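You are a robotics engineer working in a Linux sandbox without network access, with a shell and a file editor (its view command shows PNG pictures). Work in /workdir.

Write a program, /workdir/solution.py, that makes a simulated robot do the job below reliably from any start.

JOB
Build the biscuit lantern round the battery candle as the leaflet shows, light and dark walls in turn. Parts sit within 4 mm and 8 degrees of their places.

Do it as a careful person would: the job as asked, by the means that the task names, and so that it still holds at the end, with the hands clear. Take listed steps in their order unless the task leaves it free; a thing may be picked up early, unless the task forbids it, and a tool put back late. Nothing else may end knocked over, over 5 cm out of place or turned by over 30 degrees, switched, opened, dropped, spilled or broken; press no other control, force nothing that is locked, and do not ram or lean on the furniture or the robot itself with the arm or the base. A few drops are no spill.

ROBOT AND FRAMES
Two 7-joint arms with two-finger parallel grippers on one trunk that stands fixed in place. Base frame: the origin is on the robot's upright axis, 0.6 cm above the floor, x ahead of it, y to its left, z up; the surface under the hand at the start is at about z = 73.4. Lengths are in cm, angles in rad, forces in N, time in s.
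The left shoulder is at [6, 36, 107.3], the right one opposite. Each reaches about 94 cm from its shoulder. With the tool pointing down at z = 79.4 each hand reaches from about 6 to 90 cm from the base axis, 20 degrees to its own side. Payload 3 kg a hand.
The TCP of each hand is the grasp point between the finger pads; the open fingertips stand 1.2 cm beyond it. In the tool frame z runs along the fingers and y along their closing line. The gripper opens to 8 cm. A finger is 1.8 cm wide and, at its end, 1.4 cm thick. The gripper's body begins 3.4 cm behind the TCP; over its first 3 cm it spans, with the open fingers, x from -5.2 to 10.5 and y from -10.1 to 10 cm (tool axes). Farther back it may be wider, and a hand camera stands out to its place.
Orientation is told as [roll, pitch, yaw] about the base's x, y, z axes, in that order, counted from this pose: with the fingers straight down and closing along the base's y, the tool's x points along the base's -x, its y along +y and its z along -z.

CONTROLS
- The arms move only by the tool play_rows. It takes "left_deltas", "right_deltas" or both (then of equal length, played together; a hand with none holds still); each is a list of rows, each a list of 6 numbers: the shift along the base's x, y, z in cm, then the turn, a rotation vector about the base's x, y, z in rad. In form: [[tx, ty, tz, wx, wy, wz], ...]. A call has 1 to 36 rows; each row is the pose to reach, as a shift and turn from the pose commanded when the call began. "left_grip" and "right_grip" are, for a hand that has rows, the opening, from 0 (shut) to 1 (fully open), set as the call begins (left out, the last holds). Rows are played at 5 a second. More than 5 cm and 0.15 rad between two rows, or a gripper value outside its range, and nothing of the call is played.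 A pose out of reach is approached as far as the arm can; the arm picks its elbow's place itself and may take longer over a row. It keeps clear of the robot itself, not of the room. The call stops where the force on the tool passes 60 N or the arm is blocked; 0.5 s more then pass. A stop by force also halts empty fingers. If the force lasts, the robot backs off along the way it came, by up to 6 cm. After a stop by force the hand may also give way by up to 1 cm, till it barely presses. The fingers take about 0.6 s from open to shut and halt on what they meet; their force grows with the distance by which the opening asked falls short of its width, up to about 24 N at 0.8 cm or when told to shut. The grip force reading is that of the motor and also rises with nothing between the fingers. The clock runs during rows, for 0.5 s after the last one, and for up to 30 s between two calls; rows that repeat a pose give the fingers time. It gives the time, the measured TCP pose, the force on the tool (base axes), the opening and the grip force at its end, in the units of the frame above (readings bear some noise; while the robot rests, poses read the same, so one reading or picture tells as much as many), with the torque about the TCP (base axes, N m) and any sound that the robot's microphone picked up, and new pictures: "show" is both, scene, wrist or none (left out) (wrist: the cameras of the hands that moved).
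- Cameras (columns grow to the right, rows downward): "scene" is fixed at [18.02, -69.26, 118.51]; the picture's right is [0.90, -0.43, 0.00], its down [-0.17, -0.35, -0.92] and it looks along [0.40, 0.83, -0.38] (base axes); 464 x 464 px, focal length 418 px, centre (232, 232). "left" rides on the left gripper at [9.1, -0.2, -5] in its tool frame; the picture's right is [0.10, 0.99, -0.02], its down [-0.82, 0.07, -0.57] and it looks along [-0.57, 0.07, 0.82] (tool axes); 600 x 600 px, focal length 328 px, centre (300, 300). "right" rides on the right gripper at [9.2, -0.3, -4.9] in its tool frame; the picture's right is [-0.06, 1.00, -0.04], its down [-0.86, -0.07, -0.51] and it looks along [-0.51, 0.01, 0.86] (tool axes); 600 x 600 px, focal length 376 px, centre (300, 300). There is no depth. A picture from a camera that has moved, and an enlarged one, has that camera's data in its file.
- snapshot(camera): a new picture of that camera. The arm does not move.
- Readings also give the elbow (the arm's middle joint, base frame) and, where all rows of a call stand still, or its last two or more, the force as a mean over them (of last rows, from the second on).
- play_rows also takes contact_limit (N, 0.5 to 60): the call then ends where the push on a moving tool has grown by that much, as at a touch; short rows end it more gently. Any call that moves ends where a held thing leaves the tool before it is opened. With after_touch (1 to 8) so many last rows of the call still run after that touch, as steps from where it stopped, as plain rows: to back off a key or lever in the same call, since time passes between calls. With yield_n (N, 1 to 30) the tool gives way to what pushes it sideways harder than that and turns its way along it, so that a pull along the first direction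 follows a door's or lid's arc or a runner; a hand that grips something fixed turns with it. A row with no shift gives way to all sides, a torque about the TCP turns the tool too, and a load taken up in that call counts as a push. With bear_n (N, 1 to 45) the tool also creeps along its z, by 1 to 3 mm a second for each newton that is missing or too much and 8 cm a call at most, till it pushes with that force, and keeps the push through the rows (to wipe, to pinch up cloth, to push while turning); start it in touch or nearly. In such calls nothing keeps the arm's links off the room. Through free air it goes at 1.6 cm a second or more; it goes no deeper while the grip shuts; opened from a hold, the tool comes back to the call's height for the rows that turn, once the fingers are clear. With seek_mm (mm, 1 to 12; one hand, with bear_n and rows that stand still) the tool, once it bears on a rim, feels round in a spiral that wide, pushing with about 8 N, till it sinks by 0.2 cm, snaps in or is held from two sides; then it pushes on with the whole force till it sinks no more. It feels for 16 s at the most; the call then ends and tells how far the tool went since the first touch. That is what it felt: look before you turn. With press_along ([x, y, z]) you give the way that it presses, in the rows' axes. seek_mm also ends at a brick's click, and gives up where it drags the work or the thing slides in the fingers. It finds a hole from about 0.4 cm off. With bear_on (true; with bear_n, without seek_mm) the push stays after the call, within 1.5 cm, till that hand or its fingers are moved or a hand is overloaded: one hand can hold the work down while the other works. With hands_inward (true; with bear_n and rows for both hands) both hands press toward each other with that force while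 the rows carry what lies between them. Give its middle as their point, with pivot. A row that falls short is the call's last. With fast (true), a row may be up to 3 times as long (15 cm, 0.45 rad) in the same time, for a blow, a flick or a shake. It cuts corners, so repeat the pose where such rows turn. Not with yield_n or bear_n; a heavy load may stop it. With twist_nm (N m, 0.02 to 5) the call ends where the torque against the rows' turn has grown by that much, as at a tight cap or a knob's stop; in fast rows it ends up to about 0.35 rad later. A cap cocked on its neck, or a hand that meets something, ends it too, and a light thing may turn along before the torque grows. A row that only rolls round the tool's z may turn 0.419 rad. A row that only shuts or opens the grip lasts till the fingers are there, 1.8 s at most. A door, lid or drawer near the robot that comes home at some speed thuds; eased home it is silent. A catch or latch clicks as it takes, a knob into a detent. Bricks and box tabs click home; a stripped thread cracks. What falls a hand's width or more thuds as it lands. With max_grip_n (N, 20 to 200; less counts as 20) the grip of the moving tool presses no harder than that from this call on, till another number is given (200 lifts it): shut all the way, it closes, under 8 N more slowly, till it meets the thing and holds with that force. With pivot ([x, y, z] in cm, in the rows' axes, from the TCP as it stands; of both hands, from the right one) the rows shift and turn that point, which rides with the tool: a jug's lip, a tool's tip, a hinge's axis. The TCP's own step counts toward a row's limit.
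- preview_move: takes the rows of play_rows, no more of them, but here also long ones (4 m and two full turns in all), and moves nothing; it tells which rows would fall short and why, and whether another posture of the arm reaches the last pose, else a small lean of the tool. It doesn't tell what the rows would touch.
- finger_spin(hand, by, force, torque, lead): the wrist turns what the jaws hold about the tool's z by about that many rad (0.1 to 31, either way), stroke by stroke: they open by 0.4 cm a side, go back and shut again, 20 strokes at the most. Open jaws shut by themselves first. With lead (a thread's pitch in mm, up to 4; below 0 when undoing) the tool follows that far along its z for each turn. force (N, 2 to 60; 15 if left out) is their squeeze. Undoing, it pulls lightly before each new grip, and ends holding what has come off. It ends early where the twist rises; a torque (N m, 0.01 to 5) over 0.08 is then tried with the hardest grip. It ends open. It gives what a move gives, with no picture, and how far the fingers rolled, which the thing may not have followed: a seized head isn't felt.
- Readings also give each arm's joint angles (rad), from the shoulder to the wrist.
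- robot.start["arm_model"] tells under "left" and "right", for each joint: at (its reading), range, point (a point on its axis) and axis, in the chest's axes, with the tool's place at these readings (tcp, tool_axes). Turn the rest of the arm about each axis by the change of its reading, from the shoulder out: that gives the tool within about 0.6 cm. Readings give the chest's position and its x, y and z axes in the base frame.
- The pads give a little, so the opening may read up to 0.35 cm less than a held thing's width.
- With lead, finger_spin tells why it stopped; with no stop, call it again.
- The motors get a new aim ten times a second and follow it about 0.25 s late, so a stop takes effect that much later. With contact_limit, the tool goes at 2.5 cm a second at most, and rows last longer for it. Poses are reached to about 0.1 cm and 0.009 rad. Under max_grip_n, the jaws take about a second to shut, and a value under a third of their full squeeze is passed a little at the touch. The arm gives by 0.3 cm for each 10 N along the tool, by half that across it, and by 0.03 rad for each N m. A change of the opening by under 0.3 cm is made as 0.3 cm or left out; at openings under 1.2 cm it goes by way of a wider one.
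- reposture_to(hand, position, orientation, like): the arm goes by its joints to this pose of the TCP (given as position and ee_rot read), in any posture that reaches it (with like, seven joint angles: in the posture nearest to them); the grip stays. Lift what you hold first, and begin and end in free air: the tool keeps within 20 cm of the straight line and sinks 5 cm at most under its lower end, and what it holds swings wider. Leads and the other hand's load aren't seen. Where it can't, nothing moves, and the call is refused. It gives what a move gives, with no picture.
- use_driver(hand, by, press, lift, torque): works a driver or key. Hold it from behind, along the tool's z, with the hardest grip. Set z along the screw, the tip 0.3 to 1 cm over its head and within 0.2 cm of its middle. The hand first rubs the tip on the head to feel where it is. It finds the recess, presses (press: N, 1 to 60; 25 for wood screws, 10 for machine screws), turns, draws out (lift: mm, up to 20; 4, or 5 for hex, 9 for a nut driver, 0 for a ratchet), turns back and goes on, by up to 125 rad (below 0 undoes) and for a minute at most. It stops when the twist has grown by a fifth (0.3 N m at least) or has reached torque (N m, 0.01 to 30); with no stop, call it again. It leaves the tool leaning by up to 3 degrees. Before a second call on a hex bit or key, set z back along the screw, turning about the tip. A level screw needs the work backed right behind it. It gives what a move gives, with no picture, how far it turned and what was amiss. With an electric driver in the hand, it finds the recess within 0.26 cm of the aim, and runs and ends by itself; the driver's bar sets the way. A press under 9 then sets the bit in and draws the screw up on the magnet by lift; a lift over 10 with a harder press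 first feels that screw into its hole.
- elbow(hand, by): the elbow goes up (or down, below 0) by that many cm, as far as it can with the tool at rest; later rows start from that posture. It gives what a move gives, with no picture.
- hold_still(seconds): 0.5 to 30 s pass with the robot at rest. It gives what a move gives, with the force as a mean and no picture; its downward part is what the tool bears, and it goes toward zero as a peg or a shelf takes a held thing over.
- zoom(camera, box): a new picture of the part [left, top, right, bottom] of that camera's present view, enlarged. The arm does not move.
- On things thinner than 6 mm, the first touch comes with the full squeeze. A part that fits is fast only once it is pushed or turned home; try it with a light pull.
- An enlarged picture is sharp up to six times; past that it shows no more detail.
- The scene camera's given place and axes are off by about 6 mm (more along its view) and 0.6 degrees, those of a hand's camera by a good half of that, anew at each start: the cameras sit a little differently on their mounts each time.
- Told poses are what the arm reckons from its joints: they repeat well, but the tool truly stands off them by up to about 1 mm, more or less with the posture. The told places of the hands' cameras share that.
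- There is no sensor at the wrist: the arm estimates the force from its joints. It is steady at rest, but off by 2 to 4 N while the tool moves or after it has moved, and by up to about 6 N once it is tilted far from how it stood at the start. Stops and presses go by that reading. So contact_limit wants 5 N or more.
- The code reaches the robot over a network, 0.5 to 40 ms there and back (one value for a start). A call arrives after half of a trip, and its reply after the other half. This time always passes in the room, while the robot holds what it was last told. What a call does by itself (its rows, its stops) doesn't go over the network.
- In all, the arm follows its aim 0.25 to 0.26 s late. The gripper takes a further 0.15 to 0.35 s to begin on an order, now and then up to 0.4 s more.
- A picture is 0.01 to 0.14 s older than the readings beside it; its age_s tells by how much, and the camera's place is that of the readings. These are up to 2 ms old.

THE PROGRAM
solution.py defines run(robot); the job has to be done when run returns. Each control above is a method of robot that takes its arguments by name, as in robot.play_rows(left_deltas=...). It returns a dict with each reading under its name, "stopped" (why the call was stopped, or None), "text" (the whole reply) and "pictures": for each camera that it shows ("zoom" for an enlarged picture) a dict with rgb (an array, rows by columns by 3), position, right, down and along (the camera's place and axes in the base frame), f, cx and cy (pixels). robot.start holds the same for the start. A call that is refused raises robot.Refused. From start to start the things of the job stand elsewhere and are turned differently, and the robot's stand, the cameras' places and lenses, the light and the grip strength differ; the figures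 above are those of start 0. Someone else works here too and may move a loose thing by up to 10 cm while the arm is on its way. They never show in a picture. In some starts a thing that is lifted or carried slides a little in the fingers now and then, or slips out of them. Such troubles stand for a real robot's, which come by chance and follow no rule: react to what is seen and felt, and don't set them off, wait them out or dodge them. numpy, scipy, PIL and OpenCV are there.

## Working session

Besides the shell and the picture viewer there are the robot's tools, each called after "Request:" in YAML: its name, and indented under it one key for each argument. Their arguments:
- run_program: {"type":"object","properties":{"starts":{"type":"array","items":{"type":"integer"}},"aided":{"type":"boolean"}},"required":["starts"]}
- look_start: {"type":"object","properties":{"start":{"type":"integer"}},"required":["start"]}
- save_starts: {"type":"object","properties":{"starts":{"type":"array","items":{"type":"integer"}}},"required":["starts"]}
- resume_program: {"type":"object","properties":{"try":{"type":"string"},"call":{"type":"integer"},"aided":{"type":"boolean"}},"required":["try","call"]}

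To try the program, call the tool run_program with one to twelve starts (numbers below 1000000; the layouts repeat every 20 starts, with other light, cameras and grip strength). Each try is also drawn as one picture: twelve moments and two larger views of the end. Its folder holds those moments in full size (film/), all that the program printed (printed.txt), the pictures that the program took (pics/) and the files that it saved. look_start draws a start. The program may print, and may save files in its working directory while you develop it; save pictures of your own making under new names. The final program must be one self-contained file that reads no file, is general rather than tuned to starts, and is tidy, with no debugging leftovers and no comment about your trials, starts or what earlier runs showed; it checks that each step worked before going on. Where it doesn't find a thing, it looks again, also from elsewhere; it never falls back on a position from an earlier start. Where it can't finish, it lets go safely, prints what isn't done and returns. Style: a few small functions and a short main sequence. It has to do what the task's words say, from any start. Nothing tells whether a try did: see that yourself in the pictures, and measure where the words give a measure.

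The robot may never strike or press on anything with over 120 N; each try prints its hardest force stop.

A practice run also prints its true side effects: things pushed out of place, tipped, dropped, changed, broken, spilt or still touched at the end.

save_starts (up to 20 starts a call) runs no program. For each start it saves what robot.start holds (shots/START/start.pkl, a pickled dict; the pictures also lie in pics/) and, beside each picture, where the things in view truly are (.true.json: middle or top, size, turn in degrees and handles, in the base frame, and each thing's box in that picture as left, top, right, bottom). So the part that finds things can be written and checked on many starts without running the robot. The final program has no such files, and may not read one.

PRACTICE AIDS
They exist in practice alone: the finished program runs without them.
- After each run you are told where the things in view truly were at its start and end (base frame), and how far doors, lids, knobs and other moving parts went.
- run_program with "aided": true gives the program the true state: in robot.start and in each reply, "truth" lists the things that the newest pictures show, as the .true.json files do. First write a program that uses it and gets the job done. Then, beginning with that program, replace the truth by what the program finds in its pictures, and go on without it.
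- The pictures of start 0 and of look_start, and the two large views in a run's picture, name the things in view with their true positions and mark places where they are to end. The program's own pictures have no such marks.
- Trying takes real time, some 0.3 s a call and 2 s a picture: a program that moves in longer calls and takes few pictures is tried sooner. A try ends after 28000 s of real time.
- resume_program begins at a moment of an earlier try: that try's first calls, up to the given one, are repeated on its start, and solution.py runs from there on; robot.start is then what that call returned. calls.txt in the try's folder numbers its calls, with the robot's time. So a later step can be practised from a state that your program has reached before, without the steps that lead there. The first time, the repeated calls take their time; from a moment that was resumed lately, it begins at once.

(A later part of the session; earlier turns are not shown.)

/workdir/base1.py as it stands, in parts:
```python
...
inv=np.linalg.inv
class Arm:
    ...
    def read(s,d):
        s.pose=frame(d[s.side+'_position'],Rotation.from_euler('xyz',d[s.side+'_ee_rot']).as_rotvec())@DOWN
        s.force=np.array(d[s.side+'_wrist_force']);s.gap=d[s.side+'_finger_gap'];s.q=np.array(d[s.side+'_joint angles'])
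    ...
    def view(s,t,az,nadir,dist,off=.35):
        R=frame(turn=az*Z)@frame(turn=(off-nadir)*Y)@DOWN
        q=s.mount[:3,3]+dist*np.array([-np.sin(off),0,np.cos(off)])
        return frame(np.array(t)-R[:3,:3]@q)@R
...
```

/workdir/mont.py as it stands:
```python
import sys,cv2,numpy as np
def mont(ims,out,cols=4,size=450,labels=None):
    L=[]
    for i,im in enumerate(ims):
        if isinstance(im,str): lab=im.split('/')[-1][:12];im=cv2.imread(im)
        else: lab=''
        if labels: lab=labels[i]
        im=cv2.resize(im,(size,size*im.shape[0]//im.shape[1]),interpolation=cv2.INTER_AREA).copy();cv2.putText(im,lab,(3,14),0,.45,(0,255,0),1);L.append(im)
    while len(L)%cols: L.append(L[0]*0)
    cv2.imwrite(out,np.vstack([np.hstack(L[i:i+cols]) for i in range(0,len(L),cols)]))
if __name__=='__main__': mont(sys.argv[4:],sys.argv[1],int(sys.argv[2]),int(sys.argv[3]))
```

View /workdir/v/a.jpg

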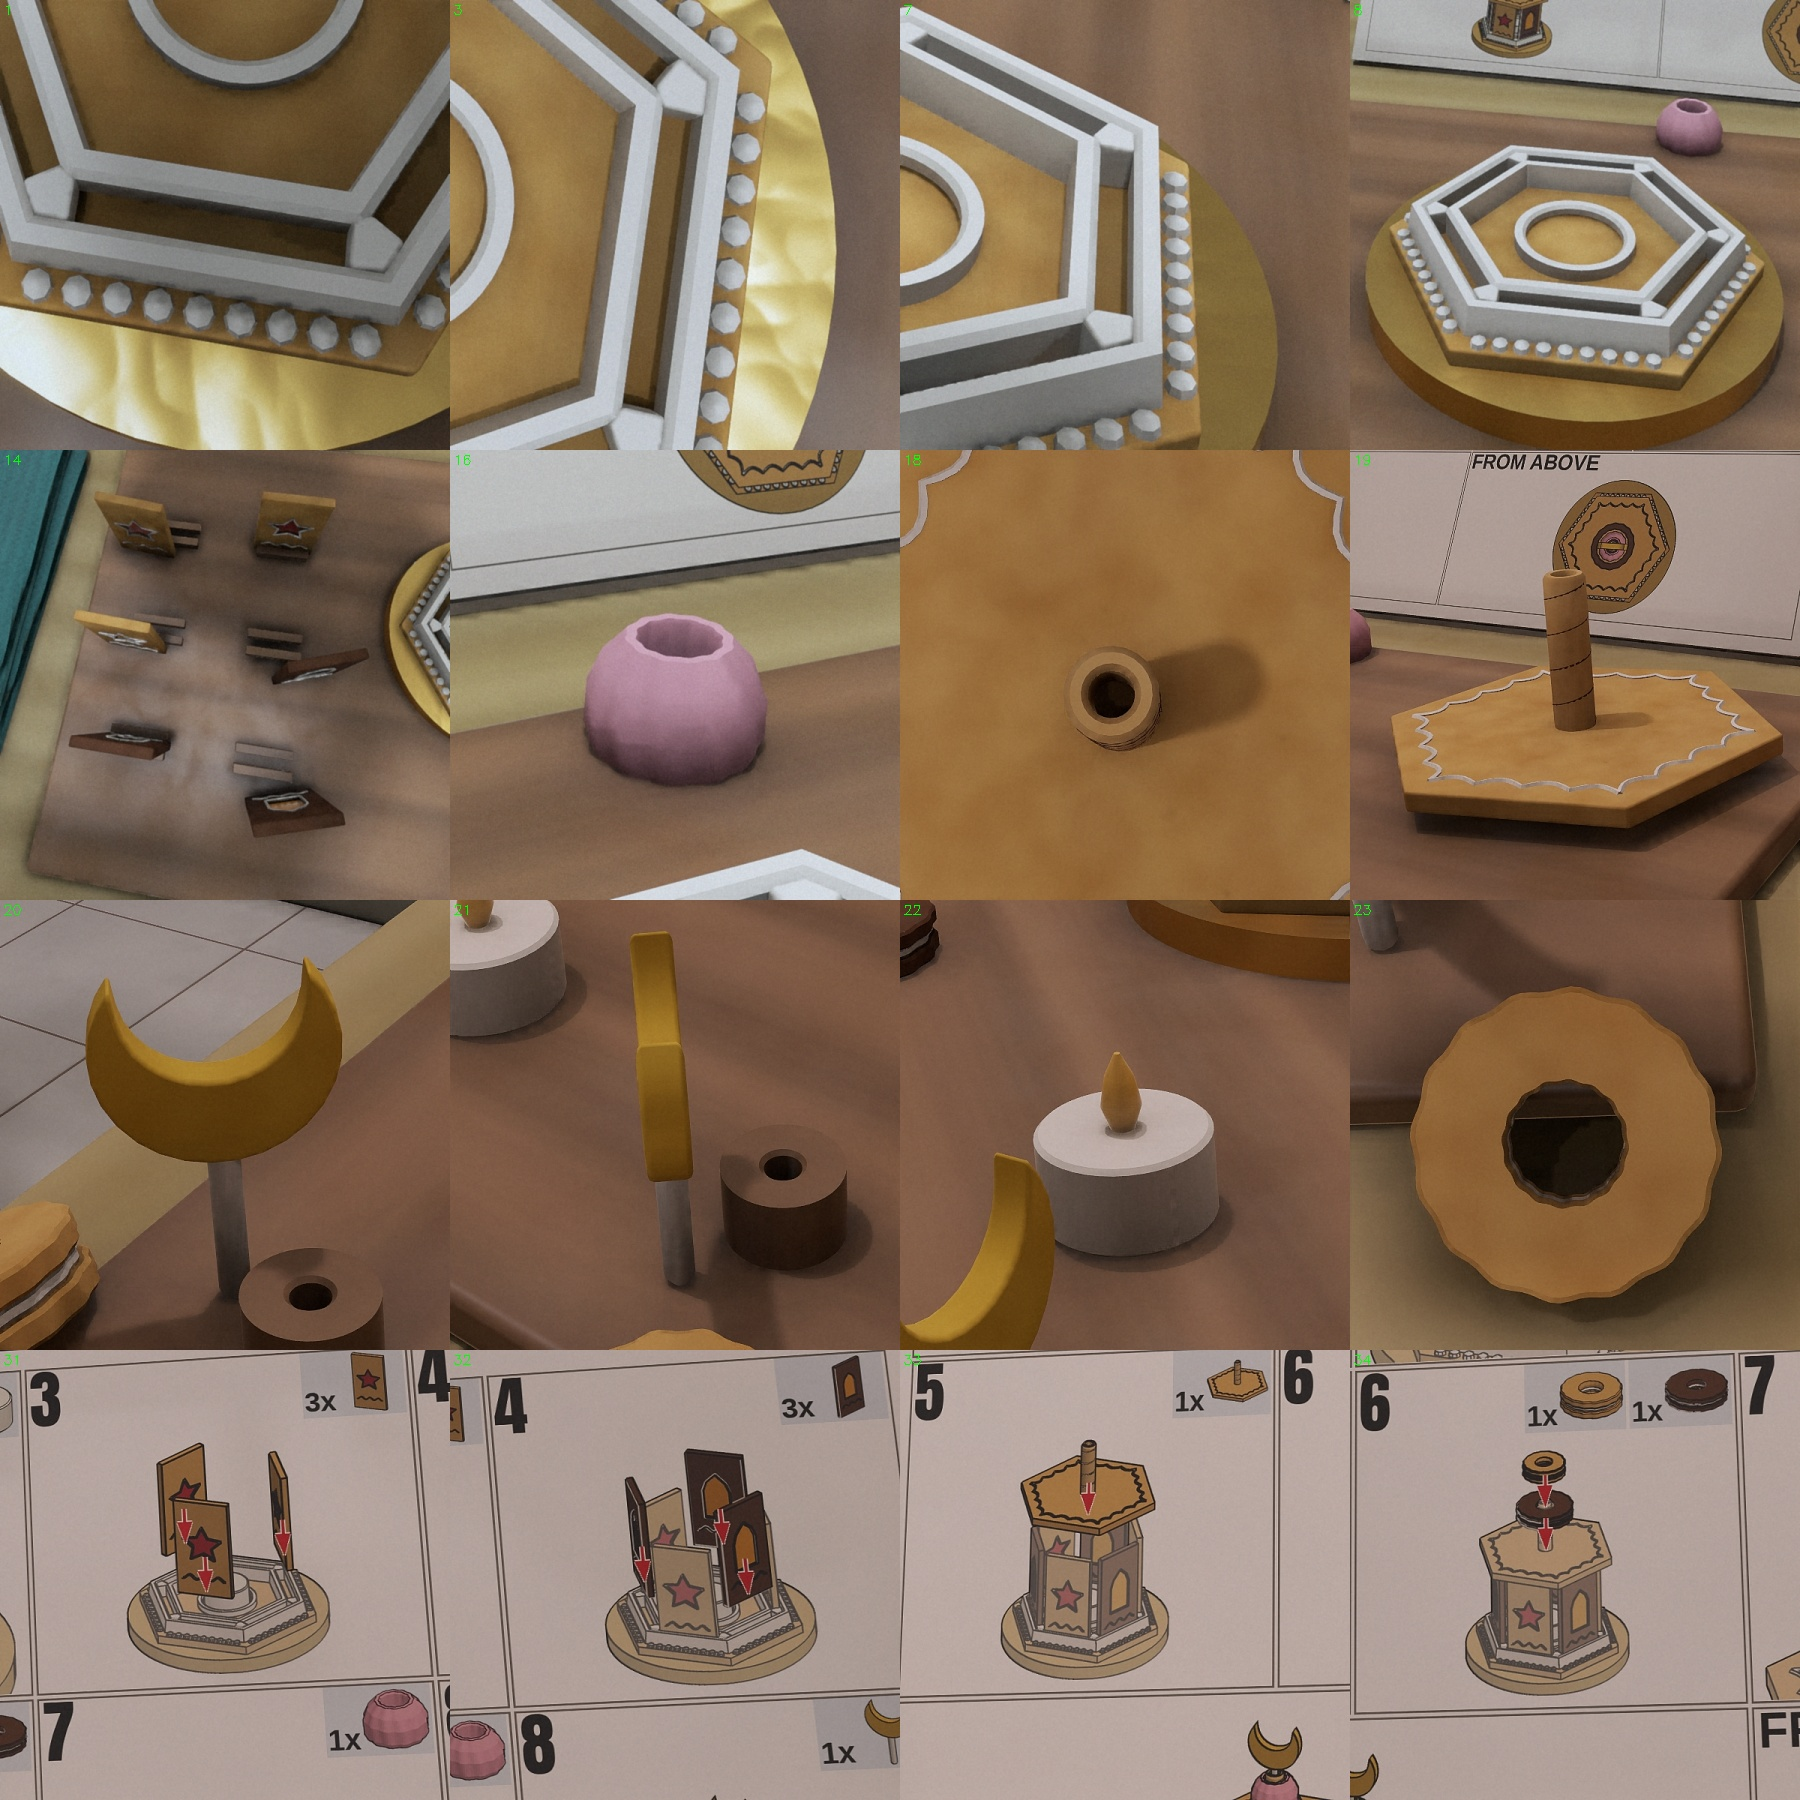

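```bash
cd /workdir
cat > src/a_geometry.py <<'E'
import itertools

import cv2
import numpy as np
from numpy.linalg import inv, norm
from scipy import ndimage, optimize
from scipy.spatial.transform import Rotation

X, Y, Z = np.eye(3)
DOWN = np.diag([-1.0, 1, -1, 1])


# ---------------------------------------------------------------- geometry

def frame(shift=(0, 0, 0), turn=(0, 0, 0)):
    """4 x 4 pose from a shift and a rotation vector, or a stack of poses from stacks of them."""
    shift, turn = np.broadcast_arrays(np.asarray(shift, float), np.asarray(turn, float))
    pose = np.zeros(shift.shape[:-1] + (4, 4))
    pose[..., :3, :3] = Rotation.from_rotvec(turn.reshape(-1, 3).copy()).as_matrix().reshape(shift.shape + (3,))
    pose[..., :3, 3], pose[..., 3, 3] = shift, 1
    return pose


def turn_of(pose):
    return Rotation.from_matrix(pose[..., :3, :3]).as_rotvec()


def twist_of(pose):
    return np.r_[pose[:3, 3], turn_of(pose)]


def moved(pose, points):
    return np.asarray(points) @ np.swapaxes(pose[..., :3, :3], -1, -2) + pose[..., None, :3, 3]


def unit(vectors):
    return vectors / np.maximum(norm(vectors, axis=-1, keepdims=True), 1e-9)


def swing(a, b):
    """Shortest rotation vector that takes the direction a to b."""
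    axis = np.cross(a, b)
    return unit(axis) * np.arctan2(norm(axis, axis=-1), np.sum(a * b, axis=-1))[..., None]


def circle(count):
    return np.arange(count) * 2 * np.pi / count


def lathe(profile, sides=32):
    """Vertex grid of a solid turned from an anticlockwise (radius, height) outline; a flat faces x."""
    radius, height = np.array(profile, float).T[:, :, None]
    angle = (np.arange(sides + 1) + 0.5) * 2 * np.pi / sides
    radius = radius / np.cos(np.pi / sides)
    return np.stack([radius * np.cos(angle), radius * np.sin(angle), height + 0 * angle], axis=-1)


def box(low, high):
    low, high = np.array(low, float), np.array(high, float)
    return (lathe([(0, -1), (1, -1), (1, 1), (0, 1)], 4) + 1) / 2 * (high - low) + low


class Shape:
    """Solids as triangles, points on their edges (with the two faces' normals) and points on their faces."""

    def __init__(self, *grids, spacing=0.25):
        triangles, edges, skin = [], [], []
        for solid, grid in enumerate(grids):
            a, b = grid[:, :-1], grid[:, 1:]
            c, d = np.roll(b, -1, axis=0), np.roll(a, -1, axis=0)
            normals = unit(np.cross(c - a, d - b))
            for i, j in np.argwhere(norm(normals, axis=-1) > 0.5):
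                p, q, r, s, normal = a[i, j], b[i, j], c[i, j], d[i, j], normals[i, j]
                triangles += [(p, q, r), (p, r, s)]
                for end, other in (q, normals[i - 1, j]), (s, normals[i, j - 1]):
                    edges += [(p + t * (end - p), unit(end - p), normal, other)
                              for t in self.steps(norm(end - p), spacing)]
                skin += [np.r_[(p + u * (q - p)) * (1 - v) + (s + u * (r - s)) * v, normal, solid]
                         for v in self.steps(norm(s - p), spacing)
                         for u in self.steps(norm((q - p) * (1 - v) + (r - s) * v), spacing)]
        self.triangles, self.edges, self.skin = np.array(triangles), np.array(edges), np.array(skin)
        self.corners = np.unique(self.triangles.reshape(-1, 3).round(4), axis=0)
        self.points = np.vstack([self.corners, self.edges[:, 0], self.skin[:, :3]])
        self.middle = (self.corners.min(axis=0) + self.corners.max(axis=0)) / 2
        self.radius = norm(self.corners - self.middle, axis=1).max()

    @staticmethod
    def steps(length, spacing):
        count = int(np.ceil(length / spacing - 1e-6))
        return (np.arange(count) + 0.5) / max(count, 1)

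    def outline(self, pose, eye, screens=()):
        """Edge points that show from eye, their directions, and the outward normal of those on the silhouette."""
        point, along, first, second = np.swapaxes(self.edges, 0, 1)
        sight = moved(inv(pose), [eye]) - point
        facing = np.sum(first * sight, axis=1) > 0, np.sum(second * sight, axis=1) > 0
        rim = facing[0] != facing[1]
        crease = (np.sum(first * second, axis=1) < 0.3) | (abs((first - second) @ pose[2, :3]) > 0.55)
        keep = np.flatnonzero(rim | crease & facing[0])
        keep = keep[~hidden(eye, moved(pose, point[keep]), np.vstack([moved(pose, self.triangles), *screens]))]
        return point[keep], along[keep], (unit(first + second) * rim[:, None])[keep]


def hidden(eye, points, triangles):
    """Which points lie behind one of the triangles, seen from eye."""
    corners = triangles - eye
    sides = np.cross(np.roll(corners, -1, axis=1), np.roll(corners, -2, axis=1))
    volume = np.sum(sides[:, 0] * corners[:, 0], axis=1)
    real = abs(volume) > 1e-4
    u, v, w = np.swapaxes(sides[real] / volume[real, None, None], 0, 1) @ (points - eye).T
    return ((u >= 0) & (v >= 0) & (w >= 0) & (u + v + w > 1.002)).any(axis=0)
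E
cat > meas.py <<'E'
exec(open('src/a_geometry.py').read())
import pickle
np.set_printoptions(precision=3,suppress=True,linewidth=150)
class View:
    def __init__(s,pic,fix=np.eye(4)):
        s.rgb=np.asarray(pic['rgb']);s.f=pic['f'];s.centre=np.array([pic['cx'],pic['cy']])-.5
        C=frame(pic['position']);C[:3,:3]=np.array([pic['right'],pic['down'],pic['along']]).T
        s.told=frame(C[:3,3],turn_of(C));s.pose=s.told@fix
        s.lab=cv2.cvtColor(s.rgb.astype(np.float32)/255,cv2.COLOR_RGB2Lab)
    def project(s,P):
        q=(P-s.pose[:3,3])@s.pose[:3,:3]
        return q[...,:2]/np.maximum(q[...,2:],.1)*s.f+s.centre
def sample(im,uv):
    return cv2.remap(im,uv.reshape(uv.shape[0],-1,2).astype(np.float32),None,1,borderMode=cv2.BORDER_REPLICATE).reshape(uv.shape[:-1]+im.shape[2:])
def match(v,P,D,sig):
    uv=v.project(P);t=unit(v.project(P+.01*D)-uv);n=t[:,::-1]*[1,-1]
    k=v.f/np.mean((P-v.pose[:3,3])@v.pose[:3,2]);s=max(sig*k,1.5);h=int(2.5*s)+4
    o=np.arange(-h,h+1)
    pr=sample(v.lab,uv[:,None,None]+o[:,None,None]*n[:,None,None]+np.linspace(-1,1,5)[:,None]*min(.1*k,4)*t[:,None,None]).mean(2)
    g=norm(ndimage.gaussian_filter1d(pr,1.,axis=1,order=1),axis=2)
    pk=(g[:,1:-1]>=g[:,:-2])&(g[:,1:-1]>g[:,2:])
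    sc=pk*(g[:,1:-1]**2/(g[:,1:-1]**2+4))*np.exp(-.5*(o[1:-1]/s)**2)
    i=sc.argmax(1)+1;r=np.arange(len(i));a,b,c=g[r,i-1],g[r,i],g[r,i+1]
    d=o[i]+np.clip((a-c)/(2*np.minimum(a+c-2*b,-1e-6)),-.5,.5)
    w=sc.max(1)*((uv>4)&(uv<595)).all(1)
    return uv+d[:,None]*n,n,w,k
def fit(sh,T,views,sigs=(.3,.3,.15,.15,.08,.04,.03,.03),give=(9,9,9,9,9,9)):
    for sig in sigs:
        M=[]
        for v in views:
            P,D,_=sh.outline(T,v.pose[:3,3]);M.append((v,P)+match(v,moved(T,P),D@T[:3,:3].T,sig))
        def res(x):
            U=T@frame(x[:3],x[3:])
            return np.r_[np.concatenate([w*np.sum((v.project(moved(U,P))-uv)*n,1)/k for v,P,uv,n,w,k in M]),x/give*.02]
        r=optimize.least_squares(res,np.zeros(6),loss='cauchy',f_scale=sig/2);T=T@frame(r.x[:3],r.x[3:])
    return T,np.median(abs(r.fun))
def draw(sh,T,v,z=1):
    im=cv2.resize(v.rgb[...,::-1],None,fx=z,fy=z,interpolation=cv2.INTER_CUBIC);P,_,_=sh.outline(T,v.pose[:3,3])
    for u in (v.project(moved(T,P))+.5)*z-.5: cv2.circle(im,tuple((u*16).astype(int).tolist()),16,(0,255,0),-1,cv2.LINE_AA,4)
    return im
def tune(make,p,pairs,sig=.05,it=3):
    """shape parameters from (pose, view) pairs"""
    p=np.array(p,float)
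    for _ in range(it):
        sh=make(p);A=[];b=[]
        J=[]
        for i in range(len(p)):
            for e in (1e-7,-1e-7):
                o=make(p+e*np.eye(len(p))[i])
                if len(o.edges)==len(sh.edges): J.append((o.edges[:,0]-sh.edges[:,0])/e);break
        J=np.array(J)
        from scipy.spatial import cKDTree
        tr=cKDTree(sh.edges[:,0])
        for T,v in pairs:
            P,D,_=sh.outline(T,v.pose[:3,3]);idx=tr.query(P)[1]
            uv,n,w,k=match(v,moved(T,P),D@T[:3,:3].T,sig);u0=v.project(moved(T,P))
            r=np.sum((uv-u0)*n,1)/k;w=w/np.sqrt(1+(r/sig*2)**2)
            A.append(np.array([np.sum((v.project(moved(T,P+.001*j[idx]))-u0)*n,1)/k/.001 for j in J]).T*w[:,None]);b.append(r*w)
        A=np.vstack(A);b=np.concatenate(b);p=p+np.linalg.solve(A.T@A+.3*np.eye(len(p)),A.T@b)
    return p
LOG=pickle.load(open('runs/005_start0/log.pkl','rb'))
E
cat > t1.py <<'E'
from meas import *
B=frame([64.3,7.3,74.6],np.radians(-3)*Z)
ims=[]
for i,c,k in [(12,(0,0),50),(3,(-5,0),110)]:
    v=View(LOG[i]);a,b=np.meshgrid((np.arange(800)-400)/k,(np.arange(800)-400)/k)
    im=sample(v.rgb[...,::-1].copy(),v.project(moved(B,np.stack([a+c[0],b+c[1],0*a+3],-1)))).copy()
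    for x in range(-9,9):
        for y in range(-9,9): cv2.circle(im,(400+x*k,400+y*k),2 if x or y else 4,(0,0,255),-1)
    ims.append(im)
cv2.imwrite('v/a.jpg',np.hstack(ims))
E
python3 t1.py
```

```text
(no output)
```

View /workdir/v/a.jpg

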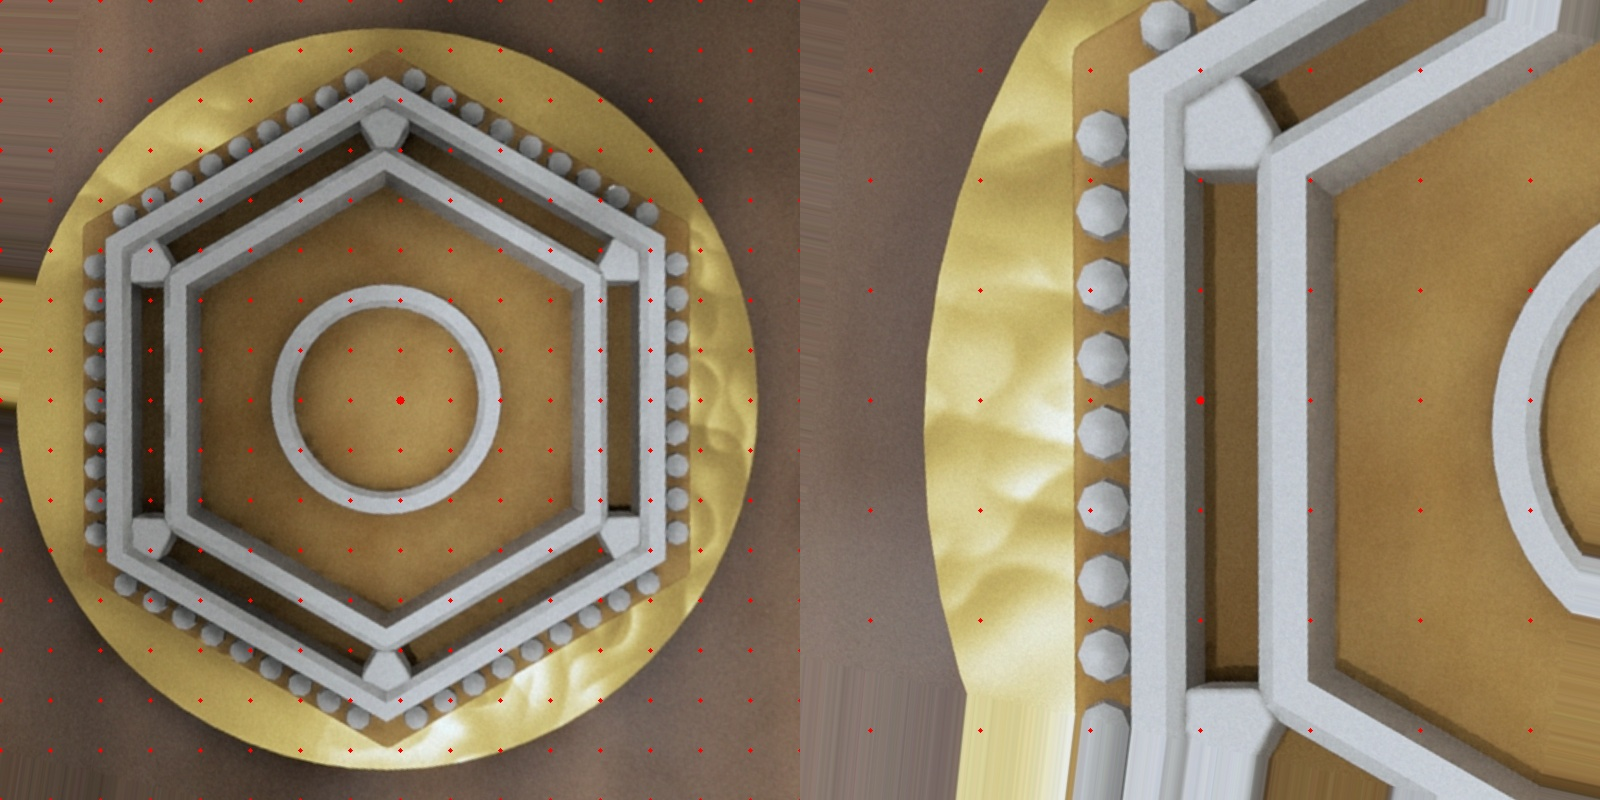

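```bash
cd /workdir; cat > t1.py <<'E'
from meas import *
from mont import mont
B=frame([64.3,7.3,74.6],np.radians(-3)*Z)
def base(p):
    z1,ha,z2,o1,o2,i1,i2,c1,c2,r1,r2,zr,c3=p
    return Shape(lathe([(0,0),(8,0),(8,z1),(0,z1)],48),lathe([(0,z1),(ha,z1),(ha,z2),(0,z2)],6),
      lathe([(o2,z2),(o1,z2),(o1,3),(o2+c1,3),(o2,3-c1)],6),lathe([(i2,z2),(i1,z2),(i1,3-c2),(i1-c2,3),(i2,3)],6),
      lathe([(r1,z2),(r2,z2),(r2,zr),(r1+c3,zr),(r1,zr-c3)]))
p=[1.21,6.4,1.81,5.6,5.1,4.42,4.0,.18,.12,1.91,2.35,2.3,.12]
V=[View(l) for l in LOG if l['tag']=='base'];LL=[l for l in LOG if l['tag']=='base']
sh=base(p);Ts=[]
for v in V:
    c=[fit(sh,frame(d)@B,[v]) for d in [(0,0,0),(.3,0,0),(-.3,0,0),(0,.3,0),(0,-.3,0)]]
    T,e=min(c,key=lambda x:x[1]);Ts.append(T);print(twist_of(inv(B)@T),np.array([x[1] for x in c]))
for it in range(6):
    p=tune(base,p,list(zip(Ts,V)),.1 if it<2 else .04,2);sh=base(p);print(p)
    r=[fit(sh,T,[v],(.08,.04,.03,.03)) for T,v in zip(Ts,V)];Ts=[x[0] for x in r]
for T,e in r: print(twist_of(inv(B)@T),round(e,4))
pickle.dump((p,Ts),open('basefit.pkl','wb'))
mont([draw(sh,Ts[i],V[i],2) for i in (3,7)],'v/a.jpg',2,800)
E
time python3 t1.py
```

```text
[ 0.282  0.004  0.068 -0.047  0.036 -0.013] [0.011 0.004 0.011 0.007 0.009]
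[ 0.092  0.124 -0.055  0.051  0.112 -0.001] [0.011 0.008 0.01  0.011 0.009]
[ 0.092  0.147  0.51   0.088 -0.093  0.008] [0.011 0.011 0.005 0.011 0.01 ]
[ 0.348 -0.671 -0.568 -0.026  0.008 -0.002] [0.011 0.004 0.011 0.011 0.011]
[ 0.408  0.047 -0.456 -0.024  0.009 -0.014] [0.011 0.008 0.011 0.007 0.008]
[-0.1    0.407 -0.116  0.027 -0.013 -0.004] [0.01  0.006 0.01  0.004 0.01 ]
[-0.047  0.048 -0.023 -0.05   0.152  0.022] [0.011 0.008 0.011 0.009 0.009]
[-0.016  0.119  0.458  0.104  0.082  0.018] [0.01  0.004 0.01  0.01  0.008]
[-0.162  0.493 -0.201  0.004 -0.006  0.003] [0.01  0.005 0.01  0.004 0.01 ]
[-0.008  0.181 -0.407 -0.099  0.014  0.028] [0.01  0.01  0.008 0.007 0.01 ]
[-0.098  0.359 -0.23  -0.029 -0.009  0.002] [0.011 0.009 0.011 0.006 0.011]
[ 0.408  0.084 -0.228  0.028  0.021  0.008] [0.01  0.003 0.01  0.01  0.009]
[ 0.046 -0.344 -0.216 -0.    -0.022  0.004] [0.011 0.01  0.01  0.011 0.003]
[1.19  6.39  1.803 5.598 5.111 4.435 3.988 0.161 0.113 1.921 2.343 2.279 0.117]
[1.179 6.383 1.8   5.596 5.117 4.444 3.98  0.151 0.115 1.932 2.338 2.26  0.105]
[1.176 6.384 1.8   5.594 5.117 4.446 3.979 0.151 0.117 1.934 2.337 2.256 0.1  ]
[1.172 6.384 1.8   5.592 5.117 4.448 3.979 0.153 0.121 1.936 2.336 2.252 0.097]
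[1.167 6.383 1.801 5.591 5.117 4.449 3.978 0.154 0.126 1.939 2.335 2.25  0.095]
[1.164 6.383 1.802 5.591 5.116 4.45  3.977 0.155 0.132 1.941 2.333 2.247 0.093]
[ 0.198  0.033  0.27  -0.041  0.056 -0.007] 0.0036
[ 0.135  0.103 -0.101  0.055  0.116  0.018] 0.0081
[ 0.126  0.13   0.424  0.089 -0.106  0.016] 0.0049
[ 0.341 -0.668 -0.565 -0.026  0.007 -0.002] 0.0036
[ 0.075 -0.015 -0.312 -0.012  0.006 -0.012] 0.0083
[-0.179  0.409 -0.016  0.028  0.014  0.001] 0.0037
[-0.102  0.081  0.005 -0.071  0.119  0.028] 0.0094
[-0.094  0.116  0.472  0.096  0.097  0.003] 0.0035
[-0.167  0.462 -0.137 -0.001 -0.004  0.004] 0.0046
[-0.047  0.211 -0.528 -0.094  0.026  0.02 ] 0.0067
[-0.109  0.412 -0.218 -0.031 -0.009  0.001] 0.0062
[ 0.487  0.021 -0.261  0.01   0.007  0.004] 0.0028
[-0.031 -0.265 -0.167  0.022  0.005  0.005] 0.0034
real	1m2.573s
user	1m22.379s
sys	0m0.221s
```

View /workdir/v/a.jpg

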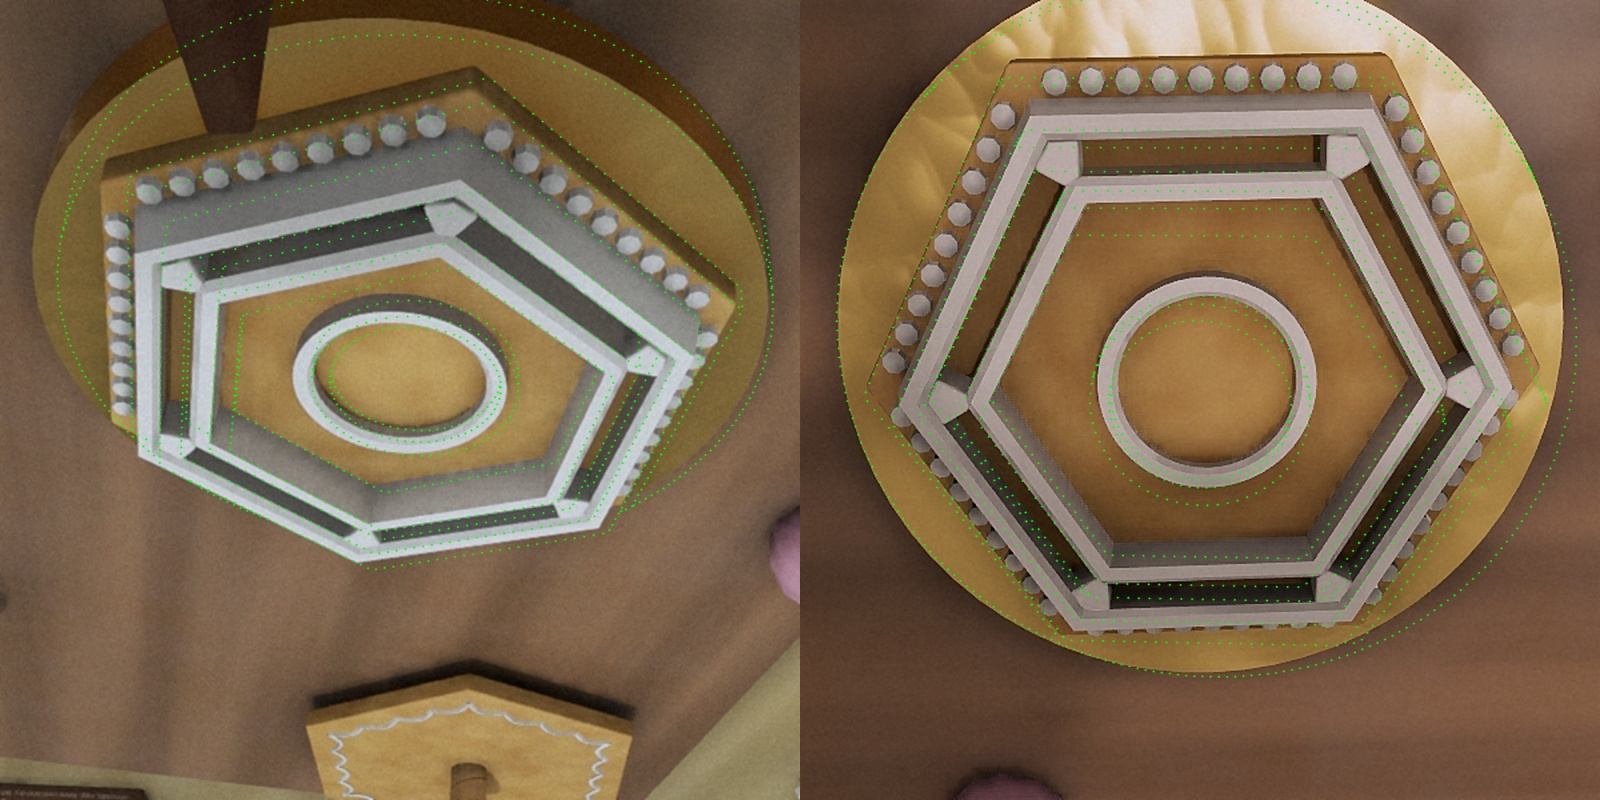

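```bash
cd /workdir; cat > src/c_vision.py <<'E'


# ---------------------------------------------------------------- seeing

class View:
    """One picture with the pose of its camera."""

    def __init__(self, picture, pose):
        self.rgb = np.asarray(picture["rgb"], np.float32)
        self.pose, self.f = pose, picture["f"]
        self.centre = np.array([picture["cx"], picture["cy"]]) - 0.5
        self.white = np.full(3, 180.0)
        self.screens = []

    def project(self, points):
        local = (points - self.pose[:3, 3]) @ self.pose[:3, :3]
        return local[..., :2] / np.maximum(local[..., 2:], 0.1) * self.f + self.centre

    def shows(self, pixels):
        return ((pixels > 2) & (pixels < len(self.rgb) - 3)).all(axis=-1)

    def colours(self, pixels):
        """Colours at these pixels, as shares of white."""
        grid = pixels.reshape(len(pixels), -1, 2).astype(np.float32)
        found = cv2.remap(self.rgb, grid, None, cv2.INTER_LINEAR, borderMode=cv2.BORDER_REPLICATE)
        return found.reshape(pixels.shape[:-1] + (3,)) / self.white.astype(np.float32)


def edge_profiles(view, shape, pose, step, span, screens):
    """Contrast across each visible model edge, in steps (cm), and how a small motion of the part shifts that edge."""
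    point, along, outward = shape.outline(pose, view.pose[:3, 3], view.screens + list(screens))
    keep = np.flatnonzero(view.shows(view.project(moved(pose, point))))
    if len(keep) < 8:
        return np.zeros((0, 2 * span + 1)), np.zeros((0, 6))
    keep = keep[::1 + len(keep) // 500]
    point, along = moved(pose, point[keep]), along[keep] @ pose[:3, :3].T
    pixel = view.project(point)
    scale = view.f / np.mean((point - view.pose[:3, 3]) @ view.pose[:3, 2])
    tangent = unit(view.project(point + 0.01 * along) - pixel)
    normal = tangent[:, ::-1] * [1, -1]
    motions = [X, Y, Z] + [np.cross(axis, point - pose[:3, 3]) for axis in (X, Y, Z)]
    shifts = [np.sum((view.project(point + 1e-3 * m) - pixel) * normal, axis=1) / scale / 1e-3 for m in motions]

    def strip(offset):
        across = (np.arange(-span, span + 1) * step * scale + offset)[:, None, None] * normal[:, None, None]
        beside = np.linspace(-1, 1, 4)[:, None] * np.clip(0.08 * scale, 1, 4) * tangent[:, None, None]
        return view.colours(pixel[:, None, None] + across + beside).mean(axis=2)

    half = max(0.7 * step * scale, 1.2)
    change = np.sqrt(strip(half)) - np.sqrt(strip(-half))
    return norm(2 * change - 1.4 * change.mean(axis=2, keepdims=True), axis=2), np.array(shifts).T


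def nudged(pose, twist):
    """The pose shifted, and turned about its own origin, in base axes."""
    return frame(pose[:3, 3] + twist[:3], twist[3:]) @ frame(-pose[:3, 3]) @ pose


def best_twist(support, shifts, start, spread):
    """Random search for the motion that puts most edges on their support; unit is the allowed give."""
    rng = np.random.default_rng(0)
    rows, span = np.arange(len(support)), support.shape[1] // 2
    best, cover = start, np.eye(6) * spread ** 2
    for count in 3000, 700, 700, 700:
        trials = np.vstack([best, rng.multivariate_normal(best, cover, count)])
        index = np.clip(np.rint((trials - start) @ shifts.T), -span, span).astype(int) + span
        score = support[rows, index].mean(axis=1) - 0.002 * np.sum(trials ** 2, axis=1)
        elite = trials[np.argsort(-score)[:25]]
        best, cover = elite[0], np.cov(elite.T) * 0.7
    return best


def fit(shape, pose, views, give, screens=(), steps=(0.1, 0.05, 0.025, 0.012, 0.012)):
    """Pose that lays the model's edges on those in the pictures, and the share of edges that are met.

    give: six twists (columns, or their diagonal) by which the pose may well be off."""
    give, x, quality = np.diag(give) if np.ndim(give) == 1 else give, np.zeros(6), 0.0
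    for stage, step in enumerate(steps):
        span = 24 if stage == 0 else 12
        found = [edge_profiles(view, shape, nudged(pose, give @ x), step, span, screens) for view in views]
        contrast, shifts = np.vstack([f[0] for f in found]), np.vstack([f[1] for f in found]) @ give / step
        if len(contrast) == 0:
            return pose, 0.0
        support = contrast ** 2 / (contrast ** 2 + 0.05 ** 2)
        if step > 0.02:
            spread = min(1.0, span / 3 / np.sqrt(np.mean(np.sum(shifts ** 2, axis=1))))
            x = best_twist(ndimage.gaussian_filter1d(support, 0.8, axis=1), shifts, x, spread)
            continue
        offsets, rows = np.arange(-span, span + 1), np.arange(len(contrast))
        contrast = ndimage.gaussian_filter1d(contrast, 1, axis=1)
        peaks = (contrast == ndimage.maximum_filter1d(contrast, 3, axis=1)) * (abs(offsets) < span) * support
        index = np.argmax(peaks * np.exp(-(offsets / 7) ** 2), axis=1)
        wanted = offsets[index] + shifts @ x
        for _ in range(8):
            weight = peaks[rows, index] / (1 + ((wanted - shifts @ x) / 2.5) ** 2)
            x = np.linalg.solve(shifts.T * weight @ shifts + 40 * np.eye(6), shifts.T * weight @ wanted)
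        quality = np.mean(peaks[rows, index] * (abs(wanted - shifts @ x) < 7))
    return nudged(pose, give @ x), quality
E
cat > t1.py <<'E'
import meas,time
from meas import *
from mont import mont
exec(open('src/c_vision.py').read())
B=frame([64.3,7.3,74.6],np.radians(-3)*Z)
def base(p):
    z1,ha,z2,o1,o2,i1,i2,c1,c2,r1,r2,zr,c3,z0=p
    return Shape(lathe([(0,z0),(8,z0),(8,z1),(0,z1)],48),lathe([(0,z1),(ha,z1),(ha,z2),(0,z2)],6),
      lathe([(o2,z2),(o1,z2),(o1,3),(o2+c1,3),(o2,3-c1)],6),lathe([(i2,z2),(i1,z2),(i1,3-c2),(i1-c2,3),(i2,3)],6),
      lathe([(r1,z2),(r2,z2),(r2,zr),(r1+c3,zr),(r1,zr-c3)]))
p=[1.21,6.4,1.81,5.6,5.1,4.42,4.0,.18,.12,1.91,2.35,2.3,.12,0.001]
LL=[l for l in LOG if l['tag']=='base'];V0=[meas.View(l) for l in LL];V=[View(l,v.pose) for l,v in zip(LL,V0)]
sh=base(p);Ts=[];t=time.time()
for v in V:
    T,e=fit(sh,B,[v],[.6,.6,.6,.01,.01,.015]);Ts.append(T)
print(time.time()-t)
for it in range(8):
    p=tune(base,p,list(zip(Ts,V0)),.15 if it<3 else .04,2);sh=base(p)
    r=[fit(sh,T,[v],[.2,.2,.2,.01,.01,.01],steps=(.025,.012,.012)) for T,v in zip(Ts,V)];Ts=[x[0] for x in r]
print(p)
for T,e in r: print(twist_of(inv(B)@T),round(e,4))
pickle.dump((p,Ts),open('basefit.pkl','wb'))
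mont([draw(sh,Ts[i],V0[i],2) for i in (3,7)],'v/a.jpg',2,700)
E
time python3 t1.py
```

```text
1.427405595779419
[ 1.187  6.389  1.824  5.609  5.137  4.47   3.991  0.17   0.161  1.915  2.353  2.389  0.127 -0.005]
[-0.235 -0.016 -0.172 -0.003 -0.001 -0.004] 0.9134
[-0.067  0.221 -0.104 -0.002  0.004 -0.004] 0.8964
[ 0.14   0.031 -0.149  0.002  0.005 -0.004] 0.8713
[-0.071 -0.018 -0.235 -0.004  0.001 -0.005] 0.8725
[-0.01  -0.045 -0.296 -0.    -0.003 -0.007] 0.886
[-0.12  -0.207 -0.189  0.001 -0.003 -0.003] 0.894
[-0.293 -0.029 -0.076 -0.002 -0.003 -0.005] 0.8988
[-0.195  0.075 -0.241 -0.007  0.003  0.004] 0.9213
[-0.163 -0.169 -0.207 -0.002 -0.005  0.003] 0.9023
[ 0.094 -0.143 -0.19   0.005 -0.001  0.003] 0.9086
[-0.113  0.019 -0.284 -0.001 -0.007 -0.   ] 0.9395
[-0.023  0.06  -0.329 -0.008  0.003 -0.001] 0.8962
[-0.023  0.185 -0.222 -0.002  0.008  0.004] 0.9167
real	1m13.556s
user	1m25.461s
sys	0m0.328s
```

View /workdir/v/a.jpg

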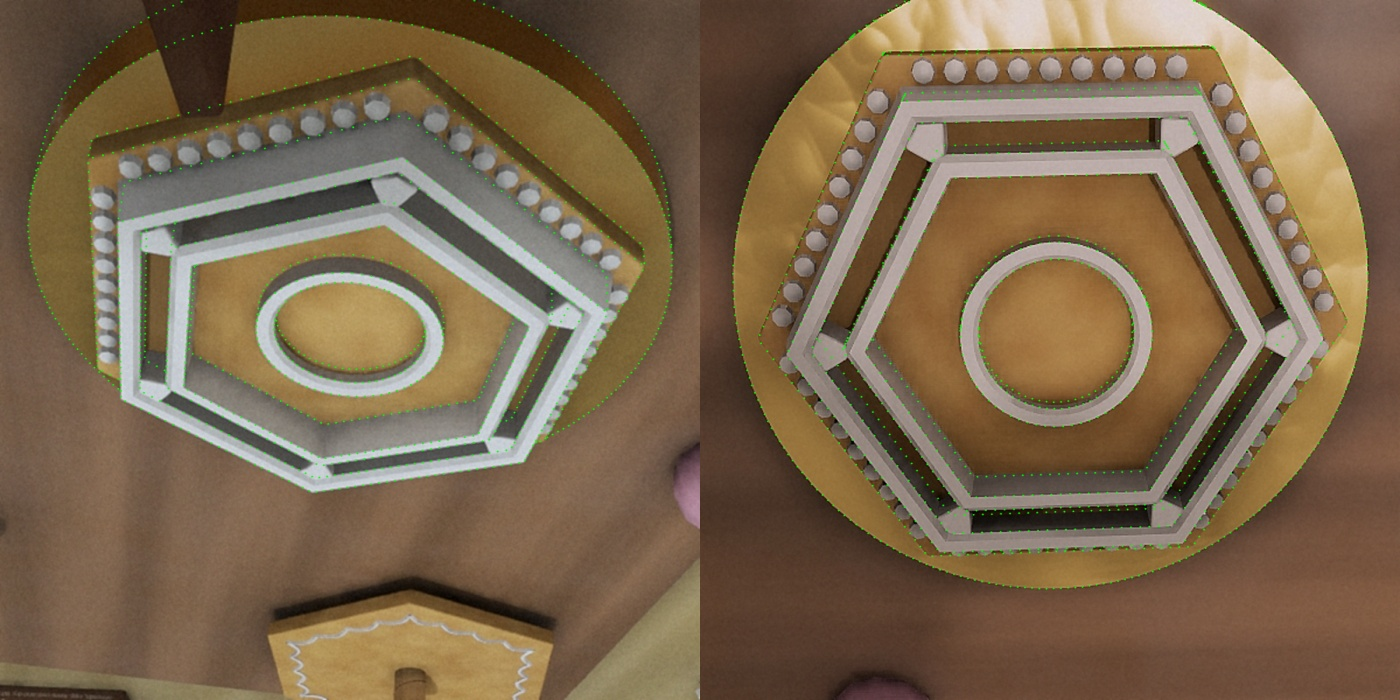

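```bash
cd /workdir; cat > t2.py <<'E'
import meas,time
from meas import *
from mont import mont
p,Ts=pickle.load(open('basefit.pkl','rb'))
LL=[l for l in LOG if l['tag']=='base'];V=[View(l) for l in LL]
def res(x):
    B=frame(x[:3],x[3:6]);out=[]
    for l,v,T in zip(LL,V,Ts):
        f=x[7:13] if l['side']=='left' else x[13:19]
        C=inv(v.pose)@T;C[:3,3]*=x[6]
        out.append(twist_of(inv(B)@v.pose@frame(f[:3],f[3:])@C)/[.04,.04,.04,.002,.002,.002])
    return np.r_[np.concatenate(out),x[7:]/([.35]*3+[.006]*3+[.35]*3+[.006]*3),x[3:5]/.0001]
r=optimize.least_squares(res,np.r_[64.3,7.3,74.6,0,0,-.05,1,np.zeros(12)]);x=r.x
if __name__=='__main__':
    print(x[:7],x[7:13],x[13:]);print(np.sqrt(np.diag(inv(r.jac.T@r.jac))));print(r.fun[:78].reshape(-1,6)*[.04,.04,.04,.002,.002,.002])
FIX={'left':frame(x[7:10],x[10:13]),'right':frame(x[13:16],x[16:])}
W=[View(l,FIX[l['side']]) for l in LOG]
B=frame(x[:3],x[3:6])
def rect(v,T,k,n=500):
    a,b=np.meshgrid((np.arange(n)-n//2)/k,(n//2-np.arange(n))/k)
    im=sample(v.rgb[...,::-1].copy(),v.project(moved(T,np.stack([a,b,0*a],-1)))).copy()
    for x in range(-19,19):
        for y in range(-19,19): cv2.circle(im,(n//2+x*k,n//2+y*k),1 if x%5 or y%5 else 3,(0,0,255),-1)
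    return im
if __name__=='__main__':
    def side(i,c,k,yaw=None):
        d=np.array(c)-W[i].pose[:3,3];yaw=np.arctan2(d[1],d[0])-np.pi/2 if yaw is None else yaw
        return rect(W[i],frame(c,yaw*Z)@frame(turn=np.pi/2*X),k)
    mont([rect(W[14],B@frame([-2,21,1.4]),20),side(16,[77.4,.8,75.6],110),side(19,[69.7,-15.9,77.6],60),side(20,[46.1,-17.2,77.6],70,np.radians(38)),side(22,[51.1,-8.3,76.6],100),rect(W[18],frame([69.7,-15.9,81.2]),200),rect(W[15],frame([47.8,8.9,75.9]),80),rect(V[1].__class__(LOG[3]),Ts[1]@frame([-4.8,0,3]),90)],'v/a.jpg',4,500)
E
python3 t2.py
```

```text
[64.258  7.284 74.664 -0.     0.    -0.054  0.99 ] [-0.127  0.271  0.207  0.002  0.004 -0.   ] [-0.205  0.176  0.108 -0.002  0.003  0.007]
[0.012 0.012 0.036 0.    0.    0.002 0.005 0.033 0.055 0.139 0.001 0.001 0.001 0.037 0.049 0.145 0.001 0.001 0.001]
[[-0.01   0.018  0.009 -0.001  0.001  0.   ]
 [ 0.006 -0.006 -0.01   0.001  0.001 -0.   ]
 [ 0.007 -0.008  0.031 -0.     0.001  0.001]
 [-0.018 -0.019  0.022 -0.002  0.     0.   ]
 [ 0.003 -0.01  -0.032  0.    -0.001 -0.001]
 [-0.009 -0.018 -0.006 -0.001  0.001  0.001]
 [ 0.008 -0.003 -0.012  0.001 -0.    -0.001]
 [ 0.01   0.002 -0.014 -0.001  0.001  0.   ]
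 [-0.01   0.007  0.001  0.     0.001 -0.   ]
 [-0.002  0.004  0.038 -0.001  0.002  0.   ]
 [ 0.018  0.018 -0.001  0.001  0.001  0.   ]
 [-0.012 -0.003 -0.031 -0.001  0.001 -0.   ]
 [ 0.009  0.017  0.006 -0.001  0.002  0.   ]]
```

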